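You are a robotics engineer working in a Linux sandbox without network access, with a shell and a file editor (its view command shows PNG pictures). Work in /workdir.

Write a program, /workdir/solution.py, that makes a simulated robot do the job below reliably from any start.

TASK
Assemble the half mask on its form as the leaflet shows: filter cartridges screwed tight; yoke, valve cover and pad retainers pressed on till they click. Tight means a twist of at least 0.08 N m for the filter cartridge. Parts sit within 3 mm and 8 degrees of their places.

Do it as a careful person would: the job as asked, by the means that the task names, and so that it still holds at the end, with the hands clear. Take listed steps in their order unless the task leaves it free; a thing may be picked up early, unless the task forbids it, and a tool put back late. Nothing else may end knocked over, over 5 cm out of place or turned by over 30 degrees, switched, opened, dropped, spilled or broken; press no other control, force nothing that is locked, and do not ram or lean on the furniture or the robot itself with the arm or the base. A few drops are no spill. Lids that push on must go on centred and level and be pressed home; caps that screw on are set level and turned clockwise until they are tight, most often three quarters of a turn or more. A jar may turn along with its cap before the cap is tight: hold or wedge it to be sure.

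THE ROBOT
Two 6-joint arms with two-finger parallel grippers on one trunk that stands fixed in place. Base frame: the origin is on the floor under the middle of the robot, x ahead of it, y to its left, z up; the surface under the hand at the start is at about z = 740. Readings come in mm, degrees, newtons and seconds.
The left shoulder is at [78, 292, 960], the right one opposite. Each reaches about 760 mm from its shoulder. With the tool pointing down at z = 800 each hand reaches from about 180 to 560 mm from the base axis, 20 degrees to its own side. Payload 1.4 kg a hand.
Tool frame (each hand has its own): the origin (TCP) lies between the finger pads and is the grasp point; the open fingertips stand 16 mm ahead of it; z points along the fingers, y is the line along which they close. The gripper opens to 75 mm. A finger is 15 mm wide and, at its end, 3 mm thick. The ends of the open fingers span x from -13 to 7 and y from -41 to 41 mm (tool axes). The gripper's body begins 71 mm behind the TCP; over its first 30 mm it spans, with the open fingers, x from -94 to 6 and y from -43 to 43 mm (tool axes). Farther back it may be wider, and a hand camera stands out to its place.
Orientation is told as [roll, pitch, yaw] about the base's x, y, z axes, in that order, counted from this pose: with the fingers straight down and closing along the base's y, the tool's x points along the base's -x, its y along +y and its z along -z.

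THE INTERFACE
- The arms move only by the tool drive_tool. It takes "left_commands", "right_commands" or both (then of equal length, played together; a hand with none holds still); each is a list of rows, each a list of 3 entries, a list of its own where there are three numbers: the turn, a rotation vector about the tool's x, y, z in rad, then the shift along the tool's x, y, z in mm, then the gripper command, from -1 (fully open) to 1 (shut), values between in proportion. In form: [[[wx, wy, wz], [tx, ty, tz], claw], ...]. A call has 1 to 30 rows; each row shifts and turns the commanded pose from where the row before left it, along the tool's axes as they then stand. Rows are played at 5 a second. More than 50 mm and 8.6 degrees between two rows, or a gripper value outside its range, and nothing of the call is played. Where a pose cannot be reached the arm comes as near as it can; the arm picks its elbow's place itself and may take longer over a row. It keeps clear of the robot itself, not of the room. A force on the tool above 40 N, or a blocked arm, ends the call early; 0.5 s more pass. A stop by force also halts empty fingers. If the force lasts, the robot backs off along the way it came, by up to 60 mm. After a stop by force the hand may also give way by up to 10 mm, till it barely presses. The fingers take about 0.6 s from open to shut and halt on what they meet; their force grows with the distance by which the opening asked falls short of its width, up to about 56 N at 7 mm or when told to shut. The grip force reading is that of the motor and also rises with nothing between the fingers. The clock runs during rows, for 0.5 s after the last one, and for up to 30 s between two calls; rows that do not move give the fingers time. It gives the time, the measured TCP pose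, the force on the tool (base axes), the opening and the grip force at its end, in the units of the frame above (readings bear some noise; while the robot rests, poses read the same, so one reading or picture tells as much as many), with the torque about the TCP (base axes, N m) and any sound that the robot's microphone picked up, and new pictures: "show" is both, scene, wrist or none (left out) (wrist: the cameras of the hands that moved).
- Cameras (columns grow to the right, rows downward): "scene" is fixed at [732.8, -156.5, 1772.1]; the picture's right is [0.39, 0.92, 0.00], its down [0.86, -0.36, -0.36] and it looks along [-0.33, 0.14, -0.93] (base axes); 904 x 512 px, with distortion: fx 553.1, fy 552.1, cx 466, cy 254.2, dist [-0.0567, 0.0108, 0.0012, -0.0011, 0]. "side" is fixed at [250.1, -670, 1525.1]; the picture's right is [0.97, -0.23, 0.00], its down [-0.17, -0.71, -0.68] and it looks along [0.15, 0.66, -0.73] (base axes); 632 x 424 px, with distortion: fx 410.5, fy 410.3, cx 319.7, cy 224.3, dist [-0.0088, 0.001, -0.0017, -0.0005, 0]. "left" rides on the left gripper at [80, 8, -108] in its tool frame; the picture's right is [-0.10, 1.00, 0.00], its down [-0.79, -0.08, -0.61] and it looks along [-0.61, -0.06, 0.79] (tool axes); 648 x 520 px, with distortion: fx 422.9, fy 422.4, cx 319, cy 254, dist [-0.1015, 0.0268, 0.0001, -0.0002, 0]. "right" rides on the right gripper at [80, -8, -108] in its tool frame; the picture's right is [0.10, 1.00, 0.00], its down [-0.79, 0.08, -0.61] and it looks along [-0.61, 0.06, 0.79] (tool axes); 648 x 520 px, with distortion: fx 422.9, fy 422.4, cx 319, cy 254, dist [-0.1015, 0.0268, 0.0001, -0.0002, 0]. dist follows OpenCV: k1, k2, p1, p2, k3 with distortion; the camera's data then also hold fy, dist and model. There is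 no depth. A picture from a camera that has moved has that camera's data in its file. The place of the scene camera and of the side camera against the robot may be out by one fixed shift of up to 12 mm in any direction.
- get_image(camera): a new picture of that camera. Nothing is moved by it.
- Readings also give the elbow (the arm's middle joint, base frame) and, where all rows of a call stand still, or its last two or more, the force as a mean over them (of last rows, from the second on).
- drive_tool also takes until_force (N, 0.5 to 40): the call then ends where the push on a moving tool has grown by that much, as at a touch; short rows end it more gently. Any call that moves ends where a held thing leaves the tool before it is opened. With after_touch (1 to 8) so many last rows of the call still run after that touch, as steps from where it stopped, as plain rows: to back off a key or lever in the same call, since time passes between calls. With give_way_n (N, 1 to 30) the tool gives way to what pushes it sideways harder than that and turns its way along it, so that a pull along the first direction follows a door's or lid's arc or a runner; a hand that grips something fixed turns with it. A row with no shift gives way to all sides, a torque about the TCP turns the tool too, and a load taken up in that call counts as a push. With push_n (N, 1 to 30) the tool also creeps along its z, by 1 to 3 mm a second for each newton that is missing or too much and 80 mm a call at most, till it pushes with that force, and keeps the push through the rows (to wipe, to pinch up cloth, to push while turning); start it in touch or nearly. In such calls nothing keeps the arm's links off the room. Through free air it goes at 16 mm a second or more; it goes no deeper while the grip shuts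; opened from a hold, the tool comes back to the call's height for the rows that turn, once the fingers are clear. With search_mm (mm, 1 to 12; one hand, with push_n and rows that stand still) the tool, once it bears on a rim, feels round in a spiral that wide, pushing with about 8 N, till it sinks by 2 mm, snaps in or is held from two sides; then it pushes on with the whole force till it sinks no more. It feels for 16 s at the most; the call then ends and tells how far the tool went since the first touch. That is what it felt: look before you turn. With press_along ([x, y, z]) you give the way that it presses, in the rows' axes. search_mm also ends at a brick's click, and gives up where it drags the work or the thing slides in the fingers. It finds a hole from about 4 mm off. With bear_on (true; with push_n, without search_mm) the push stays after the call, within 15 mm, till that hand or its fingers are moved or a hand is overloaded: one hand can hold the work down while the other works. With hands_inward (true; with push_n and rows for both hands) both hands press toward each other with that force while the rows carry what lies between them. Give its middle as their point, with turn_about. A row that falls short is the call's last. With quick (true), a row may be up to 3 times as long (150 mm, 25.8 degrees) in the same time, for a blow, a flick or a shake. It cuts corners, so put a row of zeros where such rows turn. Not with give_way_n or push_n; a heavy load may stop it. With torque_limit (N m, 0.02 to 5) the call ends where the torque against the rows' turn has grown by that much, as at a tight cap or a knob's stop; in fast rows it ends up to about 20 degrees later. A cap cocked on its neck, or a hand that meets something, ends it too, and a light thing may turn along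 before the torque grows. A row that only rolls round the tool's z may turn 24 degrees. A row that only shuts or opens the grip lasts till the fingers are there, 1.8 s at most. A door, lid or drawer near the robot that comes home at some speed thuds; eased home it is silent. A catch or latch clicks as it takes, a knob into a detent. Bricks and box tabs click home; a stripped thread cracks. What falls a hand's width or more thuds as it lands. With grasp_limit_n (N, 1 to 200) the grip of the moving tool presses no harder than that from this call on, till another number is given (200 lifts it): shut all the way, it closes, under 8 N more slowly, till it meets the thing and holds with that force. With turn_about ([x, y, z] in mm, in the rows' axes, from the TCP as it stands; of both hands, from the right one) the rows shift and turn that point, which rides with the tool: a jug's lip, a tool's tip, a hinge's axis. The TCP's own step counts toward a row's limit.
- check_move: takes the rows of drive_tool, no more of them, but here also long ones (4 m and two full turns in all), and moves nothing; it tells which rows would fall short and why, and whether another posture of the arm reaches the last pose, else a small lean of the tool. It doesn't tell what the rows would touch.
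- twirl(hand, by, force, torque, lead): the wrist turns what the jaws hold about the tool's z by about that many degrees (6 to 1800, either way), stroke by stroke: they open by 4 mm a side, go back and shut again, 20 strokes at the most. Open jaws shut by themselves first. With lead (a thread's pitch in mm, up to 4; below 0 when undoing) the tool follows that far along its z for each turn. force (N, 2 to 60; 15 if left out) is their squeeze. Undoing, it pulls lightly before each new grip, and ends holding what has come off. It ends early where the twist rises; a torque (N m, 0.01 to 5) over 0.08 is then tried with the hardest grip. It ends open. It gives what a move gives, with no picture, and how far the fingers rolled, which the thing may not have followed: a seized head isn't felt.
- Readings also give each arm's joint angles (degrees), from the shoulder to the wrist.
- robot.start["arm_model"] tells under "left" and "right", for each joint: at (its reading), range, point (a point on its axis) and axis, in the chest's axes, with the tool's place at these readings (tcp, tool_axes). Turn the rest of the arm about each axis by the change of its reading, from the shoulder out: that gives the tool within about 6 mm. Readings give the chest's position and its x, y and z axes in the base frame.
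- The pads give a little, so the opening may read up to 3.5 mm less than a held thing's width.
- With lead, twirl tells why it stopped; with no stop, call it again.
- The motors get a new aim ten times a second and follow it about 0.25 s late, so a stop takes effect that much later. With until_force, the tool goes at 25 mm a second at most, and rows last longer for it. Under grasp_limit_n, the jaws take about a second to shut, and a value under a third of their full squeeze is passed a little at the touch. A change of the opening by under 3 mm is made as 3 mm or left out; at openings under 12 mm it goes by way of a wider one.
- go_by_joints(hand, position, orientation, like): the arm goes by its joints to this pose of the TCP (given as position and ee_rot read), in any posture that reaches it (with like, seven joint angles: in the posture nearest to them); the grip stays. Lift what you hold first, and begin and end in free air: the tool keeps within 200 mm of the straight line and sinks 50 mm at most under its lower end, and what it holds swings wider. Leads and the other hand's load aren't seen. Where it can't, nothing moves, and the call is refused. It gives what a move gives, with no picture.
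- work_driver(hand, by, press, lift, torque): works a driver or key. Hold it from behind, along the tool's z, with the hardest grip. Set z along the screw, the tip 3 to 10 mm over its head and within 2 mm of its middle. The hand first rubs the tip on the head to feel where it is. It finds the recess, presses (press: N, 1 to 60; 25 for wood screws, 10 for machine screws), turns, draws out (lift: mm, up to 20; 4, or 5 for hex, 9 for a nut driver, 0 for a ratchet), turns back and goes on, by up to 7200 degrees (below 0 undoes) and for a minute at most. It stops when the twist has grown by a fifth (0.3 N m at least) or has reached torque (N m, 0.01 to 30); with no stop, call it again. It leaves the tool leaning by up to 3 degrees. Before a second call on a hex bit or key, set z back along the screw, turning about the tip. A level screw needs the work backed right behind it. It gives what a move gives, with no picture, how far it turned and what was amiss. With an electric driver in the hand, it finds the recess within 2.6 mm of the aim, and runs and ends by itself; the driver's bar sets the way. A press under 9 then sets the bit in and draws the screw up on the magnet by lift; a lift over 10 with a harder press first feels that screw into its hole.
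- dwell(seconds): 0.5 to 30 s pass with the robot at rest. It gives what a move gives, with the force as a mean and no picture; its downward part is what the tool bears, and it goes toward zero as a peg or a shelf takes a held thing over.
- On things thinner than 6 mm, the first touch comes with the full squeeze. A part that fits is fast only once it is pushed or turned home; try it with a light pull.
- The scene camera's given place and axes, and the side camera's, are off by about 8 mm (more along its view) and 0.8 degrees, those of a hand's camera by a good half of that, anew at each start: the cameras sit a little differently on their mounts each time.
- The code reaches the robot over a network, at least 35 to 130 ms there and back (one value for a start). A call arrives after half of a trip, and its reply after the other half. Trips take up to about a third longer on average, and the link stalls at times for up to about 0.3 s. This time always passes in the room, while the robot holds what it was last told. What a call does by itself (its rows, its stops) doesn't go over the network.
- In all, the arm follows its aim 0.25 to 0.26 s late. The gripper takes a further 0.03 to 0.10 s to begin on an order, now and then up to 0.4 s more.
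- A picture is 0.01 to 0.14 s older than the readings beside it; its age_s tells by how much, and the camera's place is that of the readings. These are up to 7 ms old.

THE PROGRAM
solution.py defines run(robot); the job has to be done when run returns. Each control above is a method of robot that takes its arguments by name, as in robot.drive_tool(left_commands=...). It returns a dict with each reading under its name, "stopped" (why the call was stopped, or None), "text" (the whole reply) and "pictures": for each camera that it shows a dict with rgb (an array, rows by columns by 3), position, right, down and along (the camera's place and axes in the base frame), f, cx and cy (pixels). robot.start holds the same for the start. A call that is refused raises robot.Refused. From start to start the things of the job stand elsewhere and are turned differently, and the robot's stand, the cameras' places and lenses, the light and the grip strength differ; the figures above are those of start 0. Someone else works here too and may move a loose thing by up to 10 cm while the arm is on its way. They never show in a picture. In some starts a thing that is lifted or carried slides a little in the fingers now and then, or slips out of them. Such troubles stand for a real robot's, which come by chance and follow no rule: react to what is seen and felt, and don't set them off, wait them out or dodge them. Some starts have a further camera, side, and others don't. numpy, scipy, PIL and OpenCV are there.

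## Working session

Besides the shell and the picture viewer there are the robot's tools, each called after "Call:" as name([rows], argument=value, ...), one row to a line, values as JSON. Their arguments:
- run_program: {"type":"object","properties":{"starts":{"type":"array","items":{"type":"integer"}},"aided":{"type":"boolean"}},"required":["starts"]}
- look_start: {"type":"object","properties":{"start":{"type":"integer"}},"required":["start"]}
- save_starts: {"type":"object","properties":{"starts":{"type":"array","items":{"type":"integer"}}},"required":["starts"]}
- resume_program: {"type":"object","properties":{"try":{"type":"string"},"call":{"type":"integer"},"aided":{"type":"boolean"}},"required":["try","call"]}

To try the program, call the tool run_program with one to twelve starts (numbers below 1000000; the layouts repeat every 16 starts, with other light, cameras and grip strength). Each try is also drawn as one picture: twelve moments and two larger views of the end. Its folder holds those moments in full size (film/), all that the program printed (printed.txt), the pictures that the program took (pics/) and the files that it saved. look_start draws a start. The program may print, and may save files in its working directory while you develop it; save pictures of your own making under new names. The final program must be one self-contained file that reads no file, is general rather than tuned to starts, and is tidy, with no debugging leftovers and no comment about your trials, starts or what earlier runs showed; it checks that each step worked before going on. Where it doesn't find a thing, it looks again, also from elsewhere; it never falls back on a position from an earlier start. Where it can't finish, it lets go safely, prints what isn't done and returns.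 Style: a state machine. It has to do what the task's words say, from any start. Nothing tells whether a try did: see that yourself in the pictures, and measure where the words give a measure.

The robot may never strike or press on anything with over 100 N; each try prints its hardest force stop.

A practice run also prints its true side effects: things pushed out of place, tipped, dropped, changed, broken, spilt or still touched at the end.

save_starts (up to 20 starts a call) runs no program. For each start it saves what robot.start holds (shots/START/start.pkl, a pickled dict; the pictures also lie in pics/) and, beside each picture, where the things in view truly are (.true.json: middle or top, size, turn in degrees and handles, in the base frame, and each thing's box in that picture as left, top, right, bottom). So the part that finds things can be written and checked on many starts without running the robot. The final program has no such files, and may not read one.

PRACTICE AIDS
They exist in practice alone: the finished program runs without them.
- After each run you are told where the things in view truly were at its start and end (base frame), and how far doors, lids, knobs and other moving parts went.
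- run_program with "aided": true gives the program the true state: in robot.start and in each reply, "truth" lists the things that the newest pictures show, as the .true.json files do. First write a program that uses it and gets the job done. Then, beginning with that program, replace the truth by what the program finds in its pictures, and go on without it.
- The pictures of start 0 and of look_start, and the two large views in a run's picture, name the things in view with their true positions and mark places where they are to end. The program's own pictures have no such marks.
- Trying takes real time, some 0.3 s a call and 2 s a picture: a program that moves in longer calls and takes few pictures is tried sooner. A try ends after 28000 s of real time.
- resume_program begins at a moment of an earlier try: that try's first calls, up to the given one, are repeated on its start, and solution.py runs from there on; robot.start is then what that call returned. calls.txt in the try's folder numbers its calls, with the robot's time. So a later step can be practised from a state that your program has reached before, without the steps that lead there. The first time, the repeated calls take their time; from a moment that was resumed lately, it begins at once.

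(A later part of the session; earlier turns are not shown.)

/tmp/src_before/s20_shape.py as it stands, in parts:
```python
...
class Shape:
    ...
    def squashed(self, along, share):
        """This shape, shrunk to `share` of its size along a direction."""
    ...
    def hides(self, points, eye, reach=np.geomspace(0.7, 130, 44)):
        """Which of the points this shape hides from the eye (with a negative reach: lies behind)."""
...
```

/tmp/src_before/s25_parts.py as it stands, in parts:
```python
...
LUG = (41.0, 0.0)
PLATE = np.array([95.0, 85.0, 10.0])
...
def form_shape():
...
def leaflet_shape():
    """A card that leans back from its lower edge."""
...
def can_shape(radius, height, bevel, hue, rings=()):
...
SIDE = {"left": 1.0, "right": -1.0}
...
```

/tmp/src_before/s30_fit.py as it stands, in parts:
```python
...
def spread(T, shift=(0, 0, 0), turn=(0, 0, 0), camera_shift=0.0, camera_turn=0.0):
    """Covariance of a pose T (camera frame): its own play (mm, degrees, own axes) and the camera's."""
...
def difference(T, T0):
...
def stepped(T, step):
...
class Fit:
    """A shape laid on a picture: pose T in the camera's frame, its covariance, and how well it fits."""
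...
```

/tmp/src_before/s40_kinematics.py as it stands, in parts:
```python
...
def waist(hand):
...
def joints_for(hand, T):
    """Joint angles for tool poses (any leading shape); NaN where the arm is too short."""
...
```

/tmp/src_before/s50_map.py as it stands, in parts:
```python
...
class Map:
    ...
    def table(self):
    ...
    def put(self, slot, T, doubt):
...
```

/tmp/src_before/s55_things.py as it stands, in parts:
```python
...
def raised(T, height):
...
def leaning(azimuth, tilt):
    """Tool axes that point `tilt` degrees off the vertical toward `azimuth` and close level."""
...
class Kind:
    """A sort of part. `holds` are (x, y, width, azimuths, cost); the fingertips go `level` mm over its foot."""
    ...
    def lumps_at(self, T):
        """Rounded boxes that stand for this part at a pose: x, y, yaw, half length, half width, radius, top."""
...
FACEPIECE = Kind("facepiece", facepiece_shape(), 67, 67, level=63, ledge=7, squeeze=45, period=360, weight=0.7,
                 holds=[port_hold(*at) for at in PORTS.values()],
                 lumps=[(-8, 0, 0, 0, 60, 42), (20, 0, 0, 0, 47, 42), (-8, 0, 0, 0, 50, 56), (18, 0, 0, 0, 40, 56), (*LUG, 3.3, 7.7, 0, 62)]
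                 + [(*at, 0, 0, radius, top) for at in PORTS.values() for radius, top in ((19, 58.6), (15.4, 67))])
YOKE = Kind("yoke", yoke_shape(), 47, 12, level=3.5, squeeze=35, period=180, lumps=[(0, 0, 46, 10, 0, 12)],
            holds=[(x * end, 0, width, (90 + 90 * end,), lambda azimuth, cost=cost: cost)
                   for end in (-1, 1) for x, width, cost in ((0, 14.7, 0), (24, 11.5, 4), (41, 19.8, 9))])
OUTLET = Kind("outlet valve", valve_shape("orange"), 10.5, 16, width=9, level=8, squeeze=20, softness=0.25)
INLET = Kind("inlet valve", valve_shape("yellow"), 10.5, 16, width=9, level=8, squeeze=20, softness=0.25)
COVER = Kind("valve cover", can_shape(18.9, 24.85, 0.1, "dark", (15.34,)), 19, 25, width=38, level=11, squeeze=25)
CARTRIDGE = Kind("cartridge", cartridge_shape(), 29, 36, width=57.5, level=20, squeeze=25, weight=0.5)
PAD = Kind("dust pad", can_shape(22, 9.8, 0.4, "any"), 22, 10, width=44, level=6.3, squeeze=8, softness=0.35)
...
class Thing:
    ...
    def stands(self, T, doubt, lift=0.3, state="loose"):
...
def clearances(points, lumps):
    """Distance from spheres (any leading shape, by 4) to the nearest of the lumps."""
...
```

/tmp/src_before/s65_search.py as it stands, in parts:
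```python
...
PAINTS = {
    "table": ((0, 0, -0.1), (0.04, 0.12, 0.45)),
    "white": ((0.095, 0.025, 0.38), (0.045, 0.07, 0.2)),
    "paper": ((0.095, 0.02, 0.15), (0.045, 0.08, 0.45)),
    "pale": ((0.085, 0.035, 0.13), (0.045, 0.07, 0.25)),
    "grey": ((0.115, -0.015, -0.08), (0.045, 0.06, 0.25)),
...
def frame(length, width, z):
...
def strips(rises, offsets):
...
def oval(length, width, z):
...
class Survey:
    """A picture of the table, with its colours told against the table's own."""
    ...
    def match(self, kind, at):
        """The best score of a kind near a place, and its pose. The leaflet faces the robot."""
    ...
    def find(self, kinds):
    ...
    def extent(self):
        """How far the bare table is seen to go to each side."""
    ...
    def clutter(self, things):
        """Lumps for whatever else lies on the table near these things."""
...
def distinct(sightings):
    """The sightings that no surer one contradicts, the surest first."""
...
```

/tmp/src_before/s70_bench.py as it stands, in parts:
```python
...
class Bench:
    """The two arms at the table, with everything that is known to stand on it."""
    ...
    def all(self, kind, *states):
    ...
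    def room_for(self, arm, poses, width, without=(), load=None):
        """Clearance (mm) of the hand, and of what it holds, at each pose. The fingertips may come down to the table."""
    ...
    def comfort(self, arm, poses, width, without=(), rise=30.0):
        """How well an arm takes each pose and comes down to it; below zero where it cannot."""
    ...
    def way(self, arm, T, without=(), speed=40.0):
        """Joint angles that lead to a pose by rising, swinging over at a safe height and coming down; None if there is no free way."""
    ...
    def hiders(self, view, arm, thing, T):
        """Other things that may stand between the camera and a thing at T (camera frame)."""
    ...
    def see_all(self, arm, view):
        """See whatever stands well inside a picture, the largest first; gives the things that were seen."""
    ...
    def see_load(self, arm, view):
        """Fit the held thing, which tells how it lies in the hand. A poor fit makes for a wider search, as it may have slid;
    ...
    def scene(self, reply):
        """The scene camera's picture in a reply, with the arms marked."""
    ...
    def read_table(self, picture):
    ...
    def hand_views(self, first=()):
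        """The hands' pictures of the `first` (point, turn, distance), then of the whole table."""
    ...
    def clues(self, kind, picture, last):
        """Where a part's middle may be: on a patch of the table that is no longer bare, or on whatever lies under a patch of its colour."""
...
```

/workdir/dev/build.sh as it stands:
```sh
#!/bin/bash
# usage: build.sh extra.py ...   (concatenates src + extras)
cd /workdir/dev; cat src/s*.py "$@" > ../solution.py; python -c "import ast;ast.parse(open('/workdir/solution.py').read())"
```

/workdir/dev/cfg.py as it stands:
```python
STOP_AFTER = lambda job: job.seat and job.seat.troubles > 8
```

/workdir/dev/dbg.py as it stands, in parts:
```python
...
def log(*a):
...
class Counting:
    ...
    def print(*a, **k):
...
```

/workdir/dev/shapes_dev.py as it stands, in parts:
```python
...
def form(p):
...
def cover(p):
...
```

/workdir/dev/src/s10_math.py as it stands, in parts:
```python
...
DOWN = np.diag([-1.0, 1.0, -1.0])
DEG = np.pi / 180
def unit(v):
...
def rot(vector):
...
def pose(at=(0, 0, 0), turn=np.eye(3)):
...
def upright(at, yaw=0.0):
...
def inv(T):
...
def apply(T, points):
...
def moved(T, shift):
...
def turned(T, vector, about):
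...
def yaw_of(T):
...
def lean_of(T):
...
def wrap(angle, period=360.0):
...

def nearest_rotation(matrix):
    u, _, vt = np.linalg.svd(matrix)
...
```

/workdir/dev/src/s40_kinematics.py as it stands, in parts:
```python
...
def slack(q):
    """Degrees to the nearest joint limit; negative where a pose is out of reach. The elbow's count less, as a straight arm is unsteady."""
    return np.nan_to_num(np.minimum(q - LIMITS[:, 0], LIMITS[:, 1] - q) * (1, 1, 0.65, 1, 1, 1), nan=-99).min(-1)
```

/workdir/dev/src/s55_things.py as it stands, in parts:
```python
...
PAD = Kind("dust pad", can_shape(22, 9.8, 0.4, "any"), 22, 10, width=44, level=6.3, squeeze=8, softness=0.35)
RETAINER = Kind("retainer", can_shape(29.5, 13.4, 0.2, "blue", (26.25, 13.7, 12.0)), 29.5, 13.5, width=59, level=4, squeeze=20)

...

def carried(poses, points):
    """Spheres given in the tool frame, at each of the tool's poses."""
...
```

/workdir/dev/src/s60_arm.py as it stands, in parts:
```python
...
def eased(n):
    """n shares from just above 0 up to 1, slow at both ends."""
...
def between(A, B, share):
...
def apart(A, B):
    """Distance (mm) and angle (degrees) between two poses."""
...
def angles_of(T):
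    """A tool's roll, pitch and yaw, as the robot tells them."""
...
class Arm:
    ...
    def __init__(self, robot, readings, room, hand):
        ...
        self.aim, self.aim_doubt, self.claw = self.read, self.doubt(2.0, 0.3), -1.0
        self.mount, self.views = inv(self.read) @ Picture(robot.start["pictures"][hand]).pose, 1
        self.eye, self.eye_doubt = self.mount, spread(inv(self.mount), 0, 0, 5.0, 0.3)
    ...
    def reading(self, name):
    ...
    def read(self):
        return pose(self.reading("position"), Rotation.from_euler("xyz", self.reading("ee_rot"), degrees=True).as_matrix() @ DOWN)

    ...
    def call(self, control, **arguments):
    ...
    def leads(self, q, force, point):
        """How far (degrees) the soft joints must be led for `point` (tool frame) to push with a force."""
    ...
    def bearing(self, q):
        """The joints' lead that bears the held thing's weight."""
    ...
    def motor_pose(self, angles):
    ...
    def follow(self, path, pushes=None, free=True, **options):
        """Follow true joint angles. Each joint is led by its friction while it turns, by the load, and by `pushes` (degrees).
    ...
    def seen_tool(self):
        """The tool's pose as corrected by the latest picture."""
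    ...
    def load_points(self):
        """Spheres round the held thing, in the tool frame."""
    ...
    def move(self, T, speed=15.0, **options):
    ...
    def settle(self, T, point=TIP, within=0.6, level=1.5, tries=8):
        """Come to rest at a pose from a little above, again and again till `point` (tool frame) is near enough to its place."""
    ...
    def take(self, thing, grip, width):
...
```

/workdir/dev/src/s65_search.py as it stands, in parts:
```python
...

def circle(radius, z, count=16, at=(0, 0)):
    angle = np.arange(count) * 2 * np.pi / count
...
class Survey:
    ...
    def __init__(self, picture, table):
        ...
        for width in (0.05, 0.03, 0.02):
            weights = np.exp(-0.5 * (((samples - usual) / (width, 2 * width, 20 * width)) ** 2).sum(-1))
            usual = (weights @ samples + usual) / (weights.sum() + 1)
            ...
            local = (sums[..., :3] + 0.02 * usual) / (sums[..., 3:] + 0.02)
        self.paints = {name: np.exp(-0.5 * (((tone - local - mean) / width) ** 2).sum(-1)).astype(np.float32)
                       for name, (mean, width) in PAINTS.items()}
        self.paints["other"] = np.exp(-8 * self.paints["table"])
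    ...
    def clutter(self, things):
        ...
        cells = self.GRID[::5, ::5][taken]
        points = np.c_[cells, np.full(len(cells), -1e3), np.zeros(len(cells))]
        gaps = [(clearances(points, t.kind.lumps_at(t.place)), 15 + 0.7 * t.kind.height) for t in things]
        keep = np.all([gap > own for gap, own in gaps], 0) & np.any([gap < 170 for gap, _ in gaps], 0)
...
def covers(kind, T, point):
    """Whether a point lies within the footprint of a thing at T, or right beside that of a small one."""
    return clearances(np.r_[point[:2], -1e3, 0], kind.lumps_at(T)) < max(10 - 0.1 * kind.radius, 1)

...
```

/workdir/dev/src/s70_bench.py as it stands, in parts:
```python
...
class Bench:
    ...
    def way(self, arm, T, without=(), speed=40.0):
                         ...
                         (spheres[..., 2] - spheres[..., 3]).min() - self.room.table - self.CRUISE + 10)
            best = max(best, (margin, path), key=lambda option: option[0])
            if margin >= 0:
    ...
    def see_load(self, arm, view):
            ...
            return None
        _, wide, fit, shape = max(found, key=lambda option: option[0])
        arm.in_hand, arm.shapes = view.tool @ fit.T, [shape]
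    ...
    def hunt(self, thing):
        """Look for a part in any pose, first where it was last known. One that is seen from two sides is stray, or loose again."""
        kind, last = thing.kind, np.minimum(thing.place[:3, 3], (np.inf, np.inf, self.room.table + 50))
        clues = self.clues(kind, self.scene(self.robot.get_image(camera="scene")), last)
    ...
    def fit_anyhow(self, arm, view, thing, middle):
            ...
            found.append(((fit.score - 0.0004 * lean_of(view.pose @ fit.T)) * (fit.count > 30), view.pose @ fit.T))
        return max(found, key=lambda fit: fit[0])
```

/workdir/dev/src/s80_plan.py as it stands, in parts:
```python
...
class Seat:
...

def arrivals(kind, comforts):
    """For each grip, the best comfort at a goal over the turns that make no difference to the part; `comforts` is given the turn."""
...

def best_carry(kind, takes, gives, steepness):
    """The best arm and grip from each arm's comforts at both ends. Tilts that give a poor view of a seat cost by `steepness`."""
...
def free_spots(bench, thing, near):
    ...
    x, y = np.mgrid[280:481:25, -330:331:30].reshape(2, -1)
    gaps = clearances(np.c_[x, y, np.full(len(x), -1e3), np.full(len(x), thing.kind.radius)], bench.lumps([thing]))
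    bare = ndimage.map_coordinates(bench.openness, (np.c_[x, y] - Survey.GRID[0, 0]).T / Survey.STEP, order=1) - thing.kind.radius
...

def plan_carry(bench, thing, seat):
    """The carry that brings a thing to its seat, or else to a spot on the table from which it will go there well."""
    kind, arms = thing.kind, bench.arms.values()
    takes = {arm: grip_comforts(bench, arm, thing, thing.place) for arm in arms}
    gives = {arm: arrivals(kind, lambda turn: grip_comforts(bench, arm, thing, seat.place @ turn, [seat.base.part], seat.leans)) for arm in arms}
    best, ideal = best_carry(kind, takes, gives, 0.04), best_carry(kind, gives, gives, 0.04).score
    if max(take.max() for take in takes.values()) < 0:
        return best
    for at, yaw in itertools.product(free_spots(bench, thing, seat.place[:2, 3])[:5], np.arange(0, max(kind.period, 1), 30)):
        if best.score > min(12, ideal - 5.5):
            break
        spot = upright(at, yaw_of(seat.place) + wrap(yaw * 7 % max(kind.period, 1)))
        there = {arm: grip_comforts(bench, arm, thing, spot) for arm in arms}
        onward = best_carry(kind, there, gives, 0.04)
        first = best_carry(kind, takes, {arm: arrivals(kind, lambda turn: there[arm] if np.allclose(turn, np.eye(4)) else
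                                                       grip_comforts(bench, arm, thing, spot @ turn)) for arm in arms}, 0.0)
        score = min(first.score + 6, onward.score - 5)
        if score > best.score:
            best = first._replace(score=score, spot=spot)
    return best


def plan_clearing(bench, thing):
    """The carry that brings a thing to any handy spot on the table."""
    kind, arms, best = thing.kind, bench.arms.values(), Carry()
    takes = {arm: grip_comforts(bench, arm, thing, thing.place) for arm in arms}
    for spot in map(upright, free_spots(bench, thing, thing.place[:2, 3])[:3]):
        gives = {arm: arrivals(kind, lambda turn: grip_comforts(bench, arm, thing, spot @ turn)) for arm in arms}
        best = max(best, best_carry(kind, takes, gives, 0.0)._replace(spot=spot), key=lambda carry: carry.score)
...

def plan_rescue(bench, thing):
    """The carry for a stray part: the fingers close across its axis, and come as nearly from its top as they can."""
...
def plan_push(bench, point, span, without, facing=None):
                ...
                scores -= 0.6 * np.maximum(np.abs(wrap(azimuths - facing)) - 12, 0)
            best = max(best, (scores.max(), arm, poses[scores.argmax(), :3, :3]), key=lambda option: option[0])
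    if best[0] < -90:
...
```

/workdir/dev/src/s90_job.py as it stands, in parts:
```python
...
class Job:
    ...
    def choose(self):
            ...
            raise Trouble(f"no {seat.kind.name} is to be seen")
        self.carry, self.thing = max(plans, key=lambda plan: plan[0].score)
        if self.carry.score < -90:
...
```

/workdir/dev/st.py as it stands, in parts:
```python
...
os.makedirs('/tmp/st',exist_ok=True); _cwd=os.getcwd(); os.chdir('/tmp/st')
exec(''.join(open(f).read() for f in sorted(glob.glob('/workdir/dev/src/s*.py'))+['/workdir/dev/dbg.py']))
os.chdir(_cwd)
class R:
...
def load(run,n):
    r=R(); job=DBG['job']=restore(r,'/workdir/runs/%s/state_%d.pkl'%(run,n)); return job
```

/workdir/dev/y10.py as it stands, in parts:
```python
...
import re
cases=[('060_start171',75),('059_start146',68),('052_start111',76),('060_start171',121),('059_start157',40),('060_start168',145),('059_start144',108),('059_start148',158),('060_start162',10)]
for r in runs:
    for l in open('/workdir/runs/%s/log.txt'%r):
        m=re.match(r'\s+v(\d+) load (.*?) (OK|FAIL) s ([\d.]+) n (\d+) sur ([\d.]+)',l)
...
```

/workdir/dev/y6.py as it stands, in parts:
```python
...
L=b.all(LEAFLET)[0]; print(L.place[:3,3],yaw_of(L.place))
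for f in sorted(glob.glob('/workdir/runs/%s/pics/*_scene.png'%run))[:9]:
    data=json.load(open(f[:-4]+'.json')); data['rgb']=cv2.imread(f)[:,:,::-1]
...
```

```bash
cd /workdir/dev; cat > /tmp/edits.txt <<'EOF'
@ s20_shape.py:62
            r, z = np.hypot(p[..., 0] - at[0], p[..., 1] - at[1]), p[..., 2]
            return (r < outer - 0.25) & (r >= inner + 0.25 * (inner > 0)) & (z > z0 + 0.25) & (z < z1 - 0.25)
@ s20_shape.py:61
@ s20_shape.py:86
        shape.edges = [(np.concatenate([data[:, :1] @ M, unit(data[:, 1:2] @ M), unit(data[:, 2:] @ back)], 1), *rest)
                       for data, *rest in self.edges]
@ s20_shape.py:123
                point, normal = [v[crossing] * (1 - share) + np.roll(v, -1, axis)[crossing] * share
                                 for v in (grid, normals)]
@ s25_parts.py:22
        scale = np.interp(p[..., 2] + 0.5, heights, scales, left=0, right=0)
        return np.hypot(p[..., 0], p[..., 1]) < limit * scale - 0.6
@ s25_parts.py:122
    socket, eyelet = ((12.1, 7.33), (8.4, 3.76), 0), ((5, 9.92), (1.94, 6.95), 2.3)
    for middle, (half, hole, foot) in ((0, socket), (-41, eyelet), (41, eyelet)):
@ s25_parts.py:125
        corners = [np.array([middle + i * hole[0], j * hole[1], 12.05])
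                   for i, j in ((-1, -1), (1, -1), (1, 1), (-1, 1))]
@ s30_fit.py:12
        axes = np.array([data["right"], data["down"], data["along"]], float).T
        self.pose = pose(data["position"], nearest_rotation(axes))
@ s30_fit.py:49
                stretch = np.sqrt(np.linalg.norm((x, y, z)) / z)
                cv2.circle(self.blocked, (int(u), int(v)), int(radius * self.focal[0] / z * stretch), 1, -1)
@ s30_fit.py:158
            pull = weight * J.T @ np.tile(shift, len(J) // 2)
            self.T = stepped(self.T, np.linalg.solve(weight * J.T @ J + prior, pull))
@ s40_kinematics.py:30
    axes = np.array([-s * Z, normal, normal, normal, -s * back, -s * z])
    return T, axes, np.array([waist(hand), shoulder, elbow, wrist, palm, palm])
@ s40_kinematics.py:49
    wrist = np.pi - tilt - shoulder - elbow
    return np.stack([-s * bearing, shoulder, elbow, wrist, np.pi / 2 + s * sideways, -s * roll], -1) / DEG
@ s40_kinematics.py:53
    """Degrees to the nearest joint limit; negative where a pose is out of reach.
    The elbow's count less, as a straight arm is unsteady."""
@ s50_map.py:6
    """A Kalman filter over the joints' offsets, the table's height, the scene camera's error and the things' places."""
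@ s50_map.py:71
        same_vantage = np.linalg.norm(view.pose[:3, 3] - self.vantages.get(slot.start, 0)) < 30
        if same_vantage and self.cover[slot, slot][0, 0] < 4:
@ s55_things.py:20
    def __init__(self, name, shape, radius, height, width=0.0, level=0.0, ledge=0.0, squeeze=20.0, period=0.0,
                 softness=0.0, weight=0.0, holds=None, lumps=None):
@ s55_things.py:57
FORM = Kind("form", form_shape(), 128, 46, period=360,
            lumps=[(0, 0, *PLATE[:2], 0, 10), (-8, 0, 0, 0, 54, 46), (20, 0, 0, 0, 42, 46)])
@ s55_things.py:58
LEAFLET = Kind("leaflet", leaflet_shape(), 220, 260, period=360,
               lumps=[(12 * k + 80, 0, 80, 212, 0, 21.7 * (k + 1)) for k in range(12)])
@ s55_things.py:61
                 lumps=[(-8, 0, 0, 0, 60, 42), (20, 0, 0, 0, 47, 42), (-8, 0, 0, 0, 50, 56), (18, 0, 0, 0, 40, 56)]
                 + [(*LUG, 3.3, 7.7, 0, 62)]
@ s55_things.py:71
RETAINER = Kind("retainer", can_shape(29.5, 13.4, 0.2, "blue", (26.25, 13.7, 12.0)), 29.5, 13.5,
                width=59, level=4, squeeze=20)
@ s55_things.py:75
    """One part: where it stands, and whether it is missing, loose, held, fixed, or stray (lying anyhow)."""
@ s55_things.py:82
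        keyed = bool(self.kind.period)
        self.room.put(self.slot, T if keyed else pose(T[:3, 3]), (doubt, doubt, lift, 0.8 * doubt * keyed))
@ s55_things.py:124
    along, across = np.abs(dx * cos + dy * sin) - length, np.abs(dy * cos - dx * sin) - breadth
    aside = np.hypot(np.maximum(along, 0), np.maximum(across, 0)) - radius
@ s60_arm.py:48
        turn = Rotation.from_euler("xyz", self.reading("ee_rot"), degrees=True).as_matrix()
        return pose(self.reading("position"), turn @ DOWN)
@ s60_arm.py:126
        """Follow true joint angles. Each joint is led by its friction while it turns, by the load, and by `pushes`.
@ s60_arm.py:152
        pushes = [self.leads(q, force, point) for q, (_, force) in zip(path, steps)]
        return self.follow(path, pushes, free=False, **options)
@ s60_arm.py:163
        rings = [(x + (length + radius) * np.cos(a), y + (breadth + radius) * np.sin(a), z)
                 for a in np.arange(12) * np.pi / 6 for z in (0, top)]
@ s60_arm.py:169
        shares = eased(int(max(distance, 6 * angle) / speed * 1.3) + 1)
        return joints_for(self.hand, np.array([between(start, end, share) for share in shares]))
@ s60_arm.py:183
        lead = np.tanh((wanted - joints_for(self.hand, self.read)) / 0.3) * self.FRICTION
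        aim = self.motor_pose(wanted + lead + self.bearing(q))
@ s60_arm.py:186
            reply = self.call("go_by_joints", hand=self.hand, position=sent[:3, 3].tolist(),
@ s60_arm.py:187
                              orientation=angles_of(sent), like=self.reading("joint angles"))
@ s60_arm.py:196
        """Come to rest at a pose from a little above, and again, till `point` (tool frame) is near its place."""
@ s60_arm.py:206
            bias = self.bias - difference(self.seen_tool(), T) / min(self.settled + 0.3, 4)
            self.bias = np.clip(bias, -self.MOST_BIAS, self.MOST_BIAS)
@ s60_arm.py:234
        widest = 2.3 * kind.radius if thing.state == "stray" else width
        if not max((1 - kind.softness) * width - 7.5, 2) < self.width < widest + 4:
@ s60_arm.py:237
        self.load, self.held_width, thing.state = thing, self.width, "held"
        self.in_hand = self.gripped = in_hand
@ s60_arm.py:238
        shares = np.arange(1, 0.999 - kind.softness, -0.025)
        self.shapes = [kind.shape.squashed(in_hand[1, :3], share) for share in shares]
@ s65_search.py:42
    FORM: [("wood", np.vstack([circle(20, 40), oval(52, 42, 20)])),
           ("slate", np.vstack([frame(88, 78, 10), oval(78, 68, 10)])),
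@ s65_search.py:45
              ("table", np.vstack([strips((-8, -20, -32), np.linspace(-200, 200, 7)),
                                   strips((0, 12), (-245, -222, 222, 245))]))],
@ s65_search.py:52
    CARTRIDGE: [("slate", np.vstack([circle(6, 32, 6), circle(15, 32)])), ("pale", circle(25.5, 33)),
                ("table", circle(36, 12))],
@ s65_search.py:76
            bare = likeness(tone, local, (width, 2 * width, 16 * width)) * (picture.blocked == 0)
@ s65_search.py:96
        strongest = np.argsort(-response[peaks])[:count]
        return [np.r_[at, self.table + points[:, 2].mean()] for at in self.GRID[peaks][strongest]]
@ s65_search.py:103
                eye = (self.picture.pose[:3, 3] - places.mean(0)) @ R
                points = points[~kind.shape.hides(points + (0, 0, 0.5), eye)]
@ s70_bench.py:27
        things = [t.kind.lumps_at(t.place) for t in self.things if t.standing and t not in without]
        return np.vstack(self.STAND + walls + (self.clutter or []) + things)
@ s70_bench.py:37
        batches = np.array_split(spheres, len(poses) // 60 + 1)
        gaps = np.concatenate([clearances(batch, lumps).min(-1) for batch in batches])
@ s70_bench.py:48
            gap = np.minimum(*[self.room_for(arm, some[fit], width, without) for some in (poses, above)]) - 3
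@ s70_bench.py:54
        """Joint angles that lead to a pose: up, over at a safe height, and down. None if there is no free way."""
@ s70_bench.py:62
            options = [turned(moved(end, lift - out * inward), np.cross(out, Z) * lean * DEG, end[:3, 3] + lift)
                       for lean in (0, 15, 30)]
@ s70_bench.py:72
            length = max(apart(first, last)[0], 5 * np.abs(qb - qa).max())
            over = qa + (qb - qa) * eased(int(length / speed * 1.3) + 1)[:, None]
@ s70_bench.py:81
            wanted = np.min([gap - 2 + 0.15 * np.linalg.norm(poses[:, :3, 3] - end[:3, 3], axis=1)
                             for gap, end in zip(ends, (start, T))], 0)
@ s70_bench.py:126
        options = [(leaning(bearing + turn * k, tilt), distance * far)
                   for far in (1, 1.2, 1.5) for k in (1, 0.5, 0) for tilt in (5, 15, 25, -10, -25)]
@ s70_bench.py:127
        sightline = np.array([-0.45, 0, 0.89])
        poses = np.array([pose(point - R @ (arm.eye[:3, 3] + far * sightline), R) for R, far in options])
@ s70_bench.py:141
        others = [(t.kind, back @ t.place) for t in self.things
                  if t is not thing and t.standing and t.kind.shape.solids]
@ s70_bench.py:146
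            (a, ra), (b, rb) = [(apply(P, k.middle), np.hypot(k.radius, k.height / 2))
                                for k, P in ((kind, place), (thing.kind, T))]
@ s70_bench.py:168
        partly_covered = thing.state == "fixed" and thing.kind.radius > 25
        if fit.score < (0.42 if partly_covered else 0.55) or fit.count < 20 or fit.surprise > 6:
@ s70_bench.py:184
            turns = np.arange(-thing.kind.period / 2, thing.kind.period / 2, 15)
            for turn in sorted(turns, key=lambda turn: (abs(wrap(turn, 90)) > 20, abs(turn))):
@ s70_bench.py:194
        things = [t for t in self.things if t.standing and t.kind is not LEAFLET]
        for thing in sorted(things, key=lambda t: -t.kind.radius):
@ s70_bench.py:201
        """Fit the held thing, which tells how it lies in the hand. If it fits poorly it may have slid;
@ s70_bench.py:208
            reaches = (12, 8, 5, 3) if wide else (7, 4, 3)
            fits = [Fit(view, shape, T, S, int(7 * shift), hiders, before, reaches) for shape in arm.shapes]
@ s70_bench.py:265
            if all(sure.count(k) >= sum(t.kind is k for t in sought) for k in (needed if count else kinds)):
@ s70_bench.py:274
            for hand, side in SIDE.items():
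                self.extent[hand] = max([self.extent[hand]] + [side * t.place[1, 3] + 130 for t in standing])
@ s70_bench.py:301
                state = "fixed" if thing.kind in (FORM, LEAFLET) else "loose"
                thing.stands(sighting.place, 12 if by_hand else 4, state=state)
@ s70_bench.py:308
        """Look for a part in any pose, first where it was last known.
        One that is seen from two sides is stray, or loose again."""
@ s70_bench.py:311
        likely = [(point, turn, 250) for turn in (0, 40) for point in [*clues[:1], last, *clues[1:3]]]
        for view in self.hand_views(likely):
@ s70_bench.py:329
        """Where a part's middle may be: on a patch of table that is no longer bare, or under a patch of its colour."""
@ s70_bench.py:345
        """Whether a part's middle can be there: not in another thing or on the leaflet, nor in line with a twin."""
@ s70_bench.py:346
        off_leaflet = all(level_gaps(middle, LEAFLET.lumps_at(t.place)) > 3 for t in self.all(LEAFLET, "fixed"))
@ s70_bench.py:347
        twins = [apply(t.place, kind.middle) for t in self.all(kind, "loose", "fixed")]
        alone = all(np.linalg.norm(line - twin, axis=-1).min() > kind.radius for twin in twins)
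@ s70_bench.py:348
        room = min(clearances(np.r_[middle, 0], self.lumps()), middle[2] - kind.middle[2] - self.room.table)
        return off_leaflet and alone and room > -8
@ s70_bench.py:355
            S = spread(T, 12, (12, 12, 12 * bool(kind.period)))
            fit = Fit(view, kind.shape, T, S, 40, self.hiders(view, arm, thing, T), reaches=(16, 10, 6, 4, 3))
@ s80_plan.py:8
    `mouth` and `rest` are heights over the seat: where the two first meet, and where the part lies till it is fast.
@ s80_plan.py:40
        comforts = bench.comfort(arm, poses, opening(width), [thing, *without])
        scores[some] = np.maximum(scores[some], comforts - lean_cost(lean))
@ s80_plan.py:43
        cosines = (np.einsum("kii->k", steps[:, :3, :3]) - 1) / 2
        alike = (np.linalg.norm(steps[:, :3, 3], axis=1) < 25) & (cosines > np.cos(18 * DEG))
@ s80_plan.py:49
    """For each grip, the best of `comforts(turn)` over the turns that make no difference to the part."""
@ s80_plan.py:56
    """The best arm and grip from each arm's comforts at both ends. Tilts that hide a seat cost by `steepness`."""
@ s80_plan.py:60
        score = np.minimum(take, give) + 0.25 * (take + give) - kind.costs
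        score -= 0.12 * np.abs(kind.tilts - 12) + steepness * beyond ** 2
@ s80_plan.py:62
        best = better(best, Carry(score.max(), arm, kind.grips[score.argmax()], kind.widths[score.argmax()]))
@ s80_plan.py:70
    cells = (np.c_[x, y] - Survey.GRID[0, 0]).T / Survey.STEP
    bare = ndimage.map_coordinates(bench.openness, cells, order=1) - thing.kind.radius
@ s80_plan.py:71
    handy = np.minimum(gaps, 55) - 100 * (bare < 5) - 0.08 * np.hypot(x - near[0], y - near[1])
    handy -= 0.12 * np.abs(x - 380) + 0.1 * np.maximum(np.abs(y) - 120, 0)
@ s80_plan.py:116
        foot = apply(place, kind.middle) - kind.middle + Z * (short * kind.height - deeper)
        level = upright(foot, yaw_of(place) * bool(kind.period))
@ s80_plan.py:119
        score = np.minimum(comforts, 12) - 40 * (askew + short) - kind.costs
        score -= 0.4 * np.maximum(np.abs(tilts - 10) - 30, 0) + 0.05 * np.abs(kind.tilts - 12)
@ s80_plan.py:121
        best = better(best, Carry(score.max(), arm, grips[score.argmax()], kind.widths[score.argmax()]))
@ s80_plan.py:126
    """How the held part is best turned and rolled as it comes down on a goal; None if the hand cannot get it there."""
@ s80_plan.py:129
    stances = np.array([upright((0, 0, 0), turn) @ pose(turn=rot(about * lean * DEG))
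                        for lean in leans for turn in turns])
@ s80_plan.py:136
    """The pose in which the held part is let go at a spot: on the table, else just over it, else leaning."""
@ s80_plan.py:139
    options += [(2 - min((rim @ rot(about * lean * DEG)[2]).min(), 0), lean, True)
                for size in range(8, 140, 8) for lean in (-size, size)]
@ s80_plan.py:157
    """The arm, the tool's pose with the shut fingertips just behind a thing, and the shift that draws it in.
@ s80_plan.py:158
    The yoke is drawn by its nearer end, which also swings it round. A thing on the mask is pushed off it.
@ s80_plan.py:166
        track = middle + shares * length * way
        gaps = level_gaps(track, lumps, kind.radius)
@ s80_plan.py:168
            reach = np.hypot(*(track[-1] - waist(arm.hand))[:2])
            options.append((0.3 * min(gaps[-1], 30) - 0.15 * abs(reach - 400), arm, way, length))
@ s80_plan.py:172
        nearer_end = middle - 25 * np.copysign(1, lengthwise @ out) * lengthwise
        anchor, half = (nearer_end, 10) if kind is YOKE else (middle, kind.radius)
@ s80_plan.py:178
            stroke = np.array([moved(T, step) for step in shares * shift])
            if scores.max() > -90 and bench.comfort(arm, stroke, 0, [thing], rise=20).min() > 0:
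@ s80_plan.py:184
    """The arm and the tool's axes for pushing down on a point: upright, and near the azimuth `facing` if given."""
@ s80_plan.py:191
            comforts = bench.comfort(arm, poses, span, without, rise=20)
            scores = np.minimum(comforts, 11) - 0.8 * tilt - 0.08 * np.abs(azimuths - bearing)
@ s80_plan.py:208
            best = better(best, (2 * half - 0.6 * tilt, arm, tilt, arc.mean() + half, arc.mean() - half))
@ s90_job.py:22
State = enum.Enum("State", ["SURVEY", "CALIBRATE", "CHOOSE", "HUNT", "DRAG", "FETCH", "STAGE", "OFFER", "INSPECT",
                            "RETAKE", "PRESS", "SCREW", "RECOVER", "FINISH", "END"])
@ s90_job.py:32
        parts = [FACEPIECE, YOKE, OUTLET, INLET, INLET, COVER] + 2 * [CARTRIDGE, PAD, RETAINER]
        self.bench = Bench(robot, [FORM, LEAFLET, *parts])
@ s90_job.py:105
        others = [t for t in self.bench.things if t.state == "loose" and t.kind is not FACEPIECE]
        offsets = [(t.place - self.seat.place)[:2, 3] for t in others]
@ s90_job.py:106
        behind = [thing for thing, (x, y) in zip(others, offsets) if x > 60 and np.hypot(x, y) < 160]
        plans = [(plan_clearing(self.bench, thing), thing) for thing in behind]
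@ s90_job.py:168
            within, level = (2.5, 3.0) if height else (1.0, 1.3)
            arm.settle(raised(thing.place @ grip, height), within=within, level=level, tries=4)
@ s90_job.py:182
        """Set the held part down on the table, to be gripped anew. One that is not upright yet is looked for again."""
@ s90_job.py:202
        """The held part's pose against its seat, both from one picture. A sunk part may be hidden, as may the form."""
@ s90_job.py:213
        """Bring the held part to rest right over its seat. A cartridge that its thread has caught stays there."""
@ s90_job.py:229
        height = seat.rest - 2.5 + 0.018 * lean_of(stance) ** 2
        arm.move(raised(seat.place, height) @ stance @ inv(arm.in_hand), speed=3, free=False)
@ s90_job.py:240
        """Put the held part on its seat. A cartridge is let go just over its thread, so that nothing jolts the mask."""
@ s90_job.py:286
        """Whether the part is seen at most that far over and beside its seat; in doubt, from elsewhere too."""
@ s90_job.py:298
        may_lean = seat.kind is YOKE and seat.troubles % 2 == 0
        if not (self.seated(6.5, 3.5) if may_lean else self.seated(seat.rest + 2.2)):
@ s90_job.py:306
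        """Grip a part that lies askew on its seat as it was held before, and lift it off to begin anew."""
@ s90_job.py:325
        """Push with the fingertips, ever harder, till the part clicks. A second attempt ends in a short, hard push."""
@ s90_job.py:328
        beneath = [seat.base.part] + [s.part for s in self.seats if s.base is seat.base]
        facing = yaw_of(seat.base.part.place) if seat.kind.period else None
        arm, axes = plan_push(bench, apply(seat.place, Z * height), seat.span, beneath, facing)
@ s90_job.py:329
@ s90_job.py:383
            back = end + (first - end) * eased(int(abs(first - end) / 6) + 2)
            arm.follow(joints_for(arm.hand, inv(arm.drift) @ np.array([at(azimuth) for azimuth in back])))
EOF
python - <<'E'
import collections,re
ed=collections.defaultdict(dict); key=None
for l in open('/tmp/edits.txt'):
    if l.startswith('@ s'): f,n=l[2:].strip().split(':'); key=ed[f].setdefault(int(n),[])
    else: key.append(l)
for f,e in ed.items():
    L=open('src/'+f).readlines()
    for n in sorted(e,reverse=True): L[n-1:n]=e[n]
    open('src/'+f,'w').writelines(L)
from sub import *
sub('src/s10_math.py','''def nearest_rotation(''','''def better(*options):
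    """Of tuples that begin with a score, the one that scores highest."""
    return max(options, key=lambda option: option[0])


def nearest_rotation(''')
sub(T,'''def carried(''','''def level_gaps(places, lumps, radius=0.0):
    """Distance, seen from above, from circles round the places to the nearest of the lumps."""
    flat = np.asarray(places, float)[..., :2]
    return clearances(np.concatenate([flat, np.broadcast_to((-1e3, radius), flat.shape)], -1), lumps)


def carried(''')
sub(S,'''def circle(''','''def likeness(tones, usual, spreads):
    return np.exp(-0.5 * (((tones - usual) / spreads) ** 2).sum(-1))


def circle(''')
sub(S,'np.exp(-0.5 * (((samples - usual) / (width, 2 * width, 20 * width)) ** 2).sum(-1))','likeness(samples, usual, (width, 2 * width, 20 * width))')
sub(S,'''{name: np.exp(-0.5 * (((tone - local - mean) / width) ** 2).sum(-1)).astype(np.float32)
                       for name, (mean, width) in PAINTS.items()}''','''{name: likeness(tone - local, *paint).astype(np.float32) for name, paint in PAINTS.items()}''')
sub(S,'''        points = np.c_[cells, np.full(len(cells), -1e3), np.zeros(len(cells))]
        gaps = [(clearances(points, t.kind''','''        gaps = [(level_gaps(cells, t.kind''')
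sub(S,'clearances(np.r_[point[:2], -1e3, 0], kind.lumps_at(T))','level_gaps(point, kind.lumps_at(T))')
sub(P,'clearances(np.c_[x, y, np.full(len(x), -1e3), np.full(len(x), thing.kind.radius)], bench.lumps([thing]))','level_gaps(np.c_[x, y], bench.lumps([thing]), thing.kind.radius)')
sub(B,'best = max(best, (margin, path), key=lambda option: option[0])','best = better(best, (margin, path))')
sub(B,'_, wide, fit, shape = max(found, key=lambda option: option[0])','_, wide, fit, shape = better(*found)')
sub(B,'return max(found, key=lambda fit: fit[0])','return better(*found)')
sub(P,'best = max(best, (scores.max(), arm, poses[scores.argmax(), :3, :3]), key=lambda option: option[0])','best = better(best, (scores.max(), arm, poses[scores.argmax(), :3, :3]))')
s=open(P).read()
a=s.index('def arrivals('); b=s.index('def best_carry(')
s=s[:a]+'''def departures(bench, thing):
    """For each arm, the comfort of each grip where a thing stands."""
    return {arm: grip_comforts(bench, arm, thing, thing.place) for arm in bench.arms.values()}


def arrivals(bench, thing, goal, without=(), leans=(0,)):
    """For each arm and grip, the best comfort at a goal over the turns that make no difference to the part."""
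    period, around, found = thing.kind.period, len(Kind.AROUND), {}
    for arm in bench.arms.values():
        comforts = np.max([grip_comforts(bench, arm, thing, goal @ upright((0, 0, 0), turn), without, leans)
                           for turn in np.arange(0, 360, period or 360)], 0)
        found[arm] = comforts if period else np.tile(comforts.reshape(around, -1).max(0), around)
    return found


'''+s[b:]
a=s.index('def plan_carry('); b=s.index('def plan_rescue(')
s=s[:a]+'''def plan_carry(bench, thing, seat):
    """The carry that brings a thing to its seat, or else to a spot on the table from which it will go there well."""
    kind, takes = thing.kind, departures(bench, thing, thing.place)
    gives = arrivals(bench, thing, seat.place, [seat.base.part], seat.leans)
    best, ideal = best_carry(kind, takes, gives, 0.04), best_carry(kind, gives, gives, 0.04).score
    if max(take.max() for take in takes.values()) < 0:
        return best
    period = max(kind.period, 1)
    for at, yaw in itertools.product(free_spots(bench, thing, seat.place[:2, 3])[:5], np.arange(0, period, 30)):
        if best.score > min(12, ideal - 5.5):
            break
        spot = upright(at, yaw_of(seat.place) + wrap(yaw * 7 % period))
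        onward = best_carry(kind, departures(bench, thing, spot), gives, 0.04)
        if onward.score - 5 > best.score:
            first = best_carry(kind, takes, arrivals(bench, thing, spot), 0.0)
            best = better(best, first._replace(score=min(first.score + 6, onward.score - 5), spot=spot))
    return best


def plan_clearing(bench, thing):
    """The carry that brings a thing to any handy spot on the table."""
    takes, best = departures(bench, thing, thing.place), Carry()
    for spot in map(upright, free_spots(bench, thing, thing.place[:2, 3])[:3]):
        best = better(best, best_carry(thing.kind, takes, arrivals(bench, thing, spot), 0.0)._replace(spot=spot))
    return best


'''+s[b:]
s=s.replace('''def departures(bench, thing):
    """For each arm, the comfort of each grip where a thing stands."""
    return {arm: grip_comforts(bench, arm, thing, thing.place) for arm in bench.arms.values()}''','''def departures(bench, thing, place):
    """For each arm, the comfort of each grip on a thing that stands at a place."""
    return {arm: grip_comforts(bench, arm, thing, place) for arm in bench.arms.values()}''')
open(P,'w').write(s)
sub(J,'self.carry, self.thing = max(plans, key=lambda plan: plan[0].score)','self.carry, self.thing = max(plans, key=lambda plan: plan[0].score)')
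E
awk 'length($0)>120 {print FILENAME":"FNR": "$0}' src/* | sed 's#src/##'; ./build.sh; grep -n "1e3" src/*; diff -r /tmp/src_before src | grep -c '^[<>]'; diff /tmp/src_before/s20_shape.py src/s20_shape.py | head -20; grep -n -A8 "def press" src/s90_job.py
```

```text
src/s55_things.py:140:    return clearances(np.concatenate([flat, np.broadcast_to((-1e3, radius), flat.shape)], -1), lumps)
376
61,62c61,62
<             r = np.hypot(p[..., 0] - at[0], p[..., 1] - at[1])
<             return (r < outer - 0.25) & (r >= inner + 0.25 * (inner > 0)) & (p[..., 2] > z0 + 0.25) & (p[..., 2] < z1 - 0.25)
---
>             r, z = np.hypot(p[..., 0] - at[0], p[..., 1] - at[1]), p[..., 2]
>             return (r < outer - 0.25) & (r >= inner + 0.25 * (inner > 0)) & (z > z0 + 0.25) & (z < z1 - 0.25)
86c86,87
<         shape.edges = [(np.concatenate([data[:, :1] @ M, unit(data[:, 1:2] @ M), unit(data[:, 2:] @ back)], 1), *rest) for data, *rest in self.edges]
---
>         shape.edges = [(np.concatenate([data[:, :1] @ M, unit(data[:, 1:2] @ M), unit(data[:, 2:] @ back)], 1), *rest)
>                        for data, *rest in self.edges]
123c124,125
<                 point, normal = [v[crossing] * (1 - share) + np.roll(v, -1, axis)[crossing] * share for v in (grid, normals)]
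---
>                 point, normal = [v[crossing] * (1 - share) + np.roll(v, -1, axis)[crossing] * share
>                                  for v in (grid, normals)]
331:    def press(self):
332-        """Push with the fingertips, ever harder, till the part clicks. A second attempt ends in a short, hard push."""
333-        bench, seat = self.bench, self.seat
334-        part, height = seat.part, seat.kind.height + seat.rest
335-        beneath = [seat.base.part] + [s.part for s in self.seats if s.base is seat.base]
336-        facing = yaw_of(seat.base.part.place) if seat.kind.period else None
337-        arm, axes = plan_push(bench, apply(seat.place, Z * height), seat.span, beneath, facing)
338-        self.arm = bench.use(arm)
339-
```

```bash
cd /workdir/dev; sed -i "s#glob.glob('/workdir/dev/src/s\*.py')#glob.glob(os.environ.get('SRC','/workdir/dev/src')+'/s*.py')#" st.py off.py; cat > eq.py <<'E'
from st import *
import json,re
def r(x):
    if isinstance(x,np.ndarray): return np.round(x,2).tolist()
    if isinstance(x,(float,np.floating)): return round(float(x),3)
    if isinstance(x,Arm): return x.hand
    if isinstance(x,(tuple,list)): return [r(v) for v in x]
    return x
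for run in ('060_start175','060_start164','060_start168'):
    L=[(int(m[1]),m[2]) for l in open('/workdir/runs/%s/log.txt'%run) if (m:=re.match(r'== c(\d+) t\d+ wall \d+ cpu \d+ (\w+)',l))]
    ch=[n for n,s in L if s=='CHOOSE' and os.path.exists('/workdir/runs/%s/state_%d.pkl'%(run,n))]
    for n in ch[::3]:
        job=load(run,n); b=job.bench; seat=job.seat
        if not seat: continue
        for t in b.all(seat.kind,'loose'):
            c=plan_carry(b,t,seat); print(run,n,r(c)); print(r(plan_clearing(b,t))); print(r(plan_rescue(b,t))); print(r(plan_drag(b,t)))
            if c.arm: w=b.way(c.arm,raised(t.place@c.grip,40)); print(None if w is None else r(w[::7]))
        print(r(plan_push(b,seat.place[:3,3]+25*Z,10,[seat.base.part])), r(free_spots(b,b.things[3],(500,0))))
    job=load(run,ch[-1]); b=job.bench; print(r(plan_strokes(b,b.all(CARTRIDGE)[0])))
    f=sorted(glob.glob('/workdir/runs/%s/pics/*_scene.png'%run))[1]; data=json.load(open(f[:-4]+'.json')); data['rgb']=cv2.imread(f)[:,:,::-1]
    pic=b.scene({'pictures':{'scene':data}}); s=b.read_table(pic)
    print([(r(x.score),r(x.place[:2,3])) for x in distinct(s.find([FORM,LEAFLET,YOKE,COVER,PAD]))]); print(r(s.clutter(b.things))[:9]); print(r(b.clues(CARTRIDGE,pic,np.array([400,0,760.]))))
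E
cat > eq2.py <<'E'
from off import *
for n in range(0,170,9):
    b,a,v=view('060_start171',n)
    print([(t.kind.name,round(b.fit(a,v,t).score,4)) for t in b.things[:9] if t.standing and t.kind is not LEAFLET], [t.kind.name for t in b.see_all(a,v)])
    if a.load: f=b.see_load(a,v); print(f and round(f.score,4), a.load_points()[:2].round(2).tolist())
E
(SRC=/tmp/src_before python eq.py > /tmp/e1.txt 2>&1; SRC=/tmp/src_before python eq2.py >> /tmp/e1.txt 2>&1) & (python eq.py > /tmp/e2.txt 2>&1; python eq2.py >> /tmp/e2.txt 2>&1); wait; wc /tmp/e1.txt /tmp/e2.txt; diff /tmp/e1.txt /tmp/e2.txt | cut -c1-200 | head -20; grep -c Traceback /tmp/e1.txt /tmp/e2.txt
```

```text
   81  1986 17245 /tmp/e1.txt
   81  1986 17245 /tmp/e2.txt
  162  3972 34490 total
54c54
<   File "<string>", line 1827, in plan_strokes
---
>   File "<string>", line 1910, in plan_strokes
/tmp/e1.txt:1
/tmp/e2.txt:1
```

```bash
cd /workdir/dev; sed -n 50,56p /tmp/e2.txt | cut -c1-150; sed -i "s/job=load(run,ch\[-1\]); b=job.bench; print(r(plan_strokes(b,b.all(CARTRIDGE)\[0\])))/job=load(run,[n for n,s in L if s=='SCREW'][0]); b=job.bench; print(r(plan_strokes(b,job.seat.part)))/; s/for n in ch\[::3\]/for n in ch[1::7]/" eq.py; (SRC=/tmp/src_before python eq.py > /tmp/e1.txt 2>&1) & python eq.py > /tmp/e2.txt 2>&1; wait; wc /tmp/e1.txt; diff /tmp/e1.txt /tmp/e2.txt | cut -c1-200 | head; grep -c Traceback /tmp/e1.txt /tmp/e2.txt; tail -4 /tmp/e2.txt | cut -c1-200;  ./build.sh dbg.py cfg.py; cp -r src bak/src_061
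```

```text
Traceback (most recent call last):
  File "/workdir/dev/eq.py", line 19, in <module>
    job=load(run,ch[-1]); b=job.bench; print(r(plan_strokes(b,b.all(CARTRIDGE)[0])))
                                               ~~~~~~~~~~~~^^^^^^^^^^^^^^^^^^^^^^^
  File "<string>", line 1910, in plan_strokes
st.Trouble: no hand can turn it
[('form', 0.8937), ('facepiece', 0.0), ('yoke', 0.0), ('outlet valve', 0.0), ('inlet valve', 0.0), ('inlet valve', 0.0), ('valve cover', 0.0), ('cartr
   66  1700 14653 /tmp/e1.txt
/tmp/e1.txt:0
/tmp/e2.txt:0
['right', np.int64(40), 81.0, -15.0]
[(0.621, [230.83, 92.67]), (0.601, [529.92, 429.72]), (0.471, [735.83, -48.44]), (0.353, [492.64, -174.6]), (0.313, [698.11, 189.89]), (0.286, [226.75, -584.52]), (0.27, [617.67, -101.17]), (0.257, [6
[[555.0, -205.0, 0, 0, 0, 12, 767.193]]
[[210.58, 77.8, 755.19], [560.51, -199.11, 755.19], [627.17, -79.54, 765.19], [201.45, -451.67, 755.19]]
```

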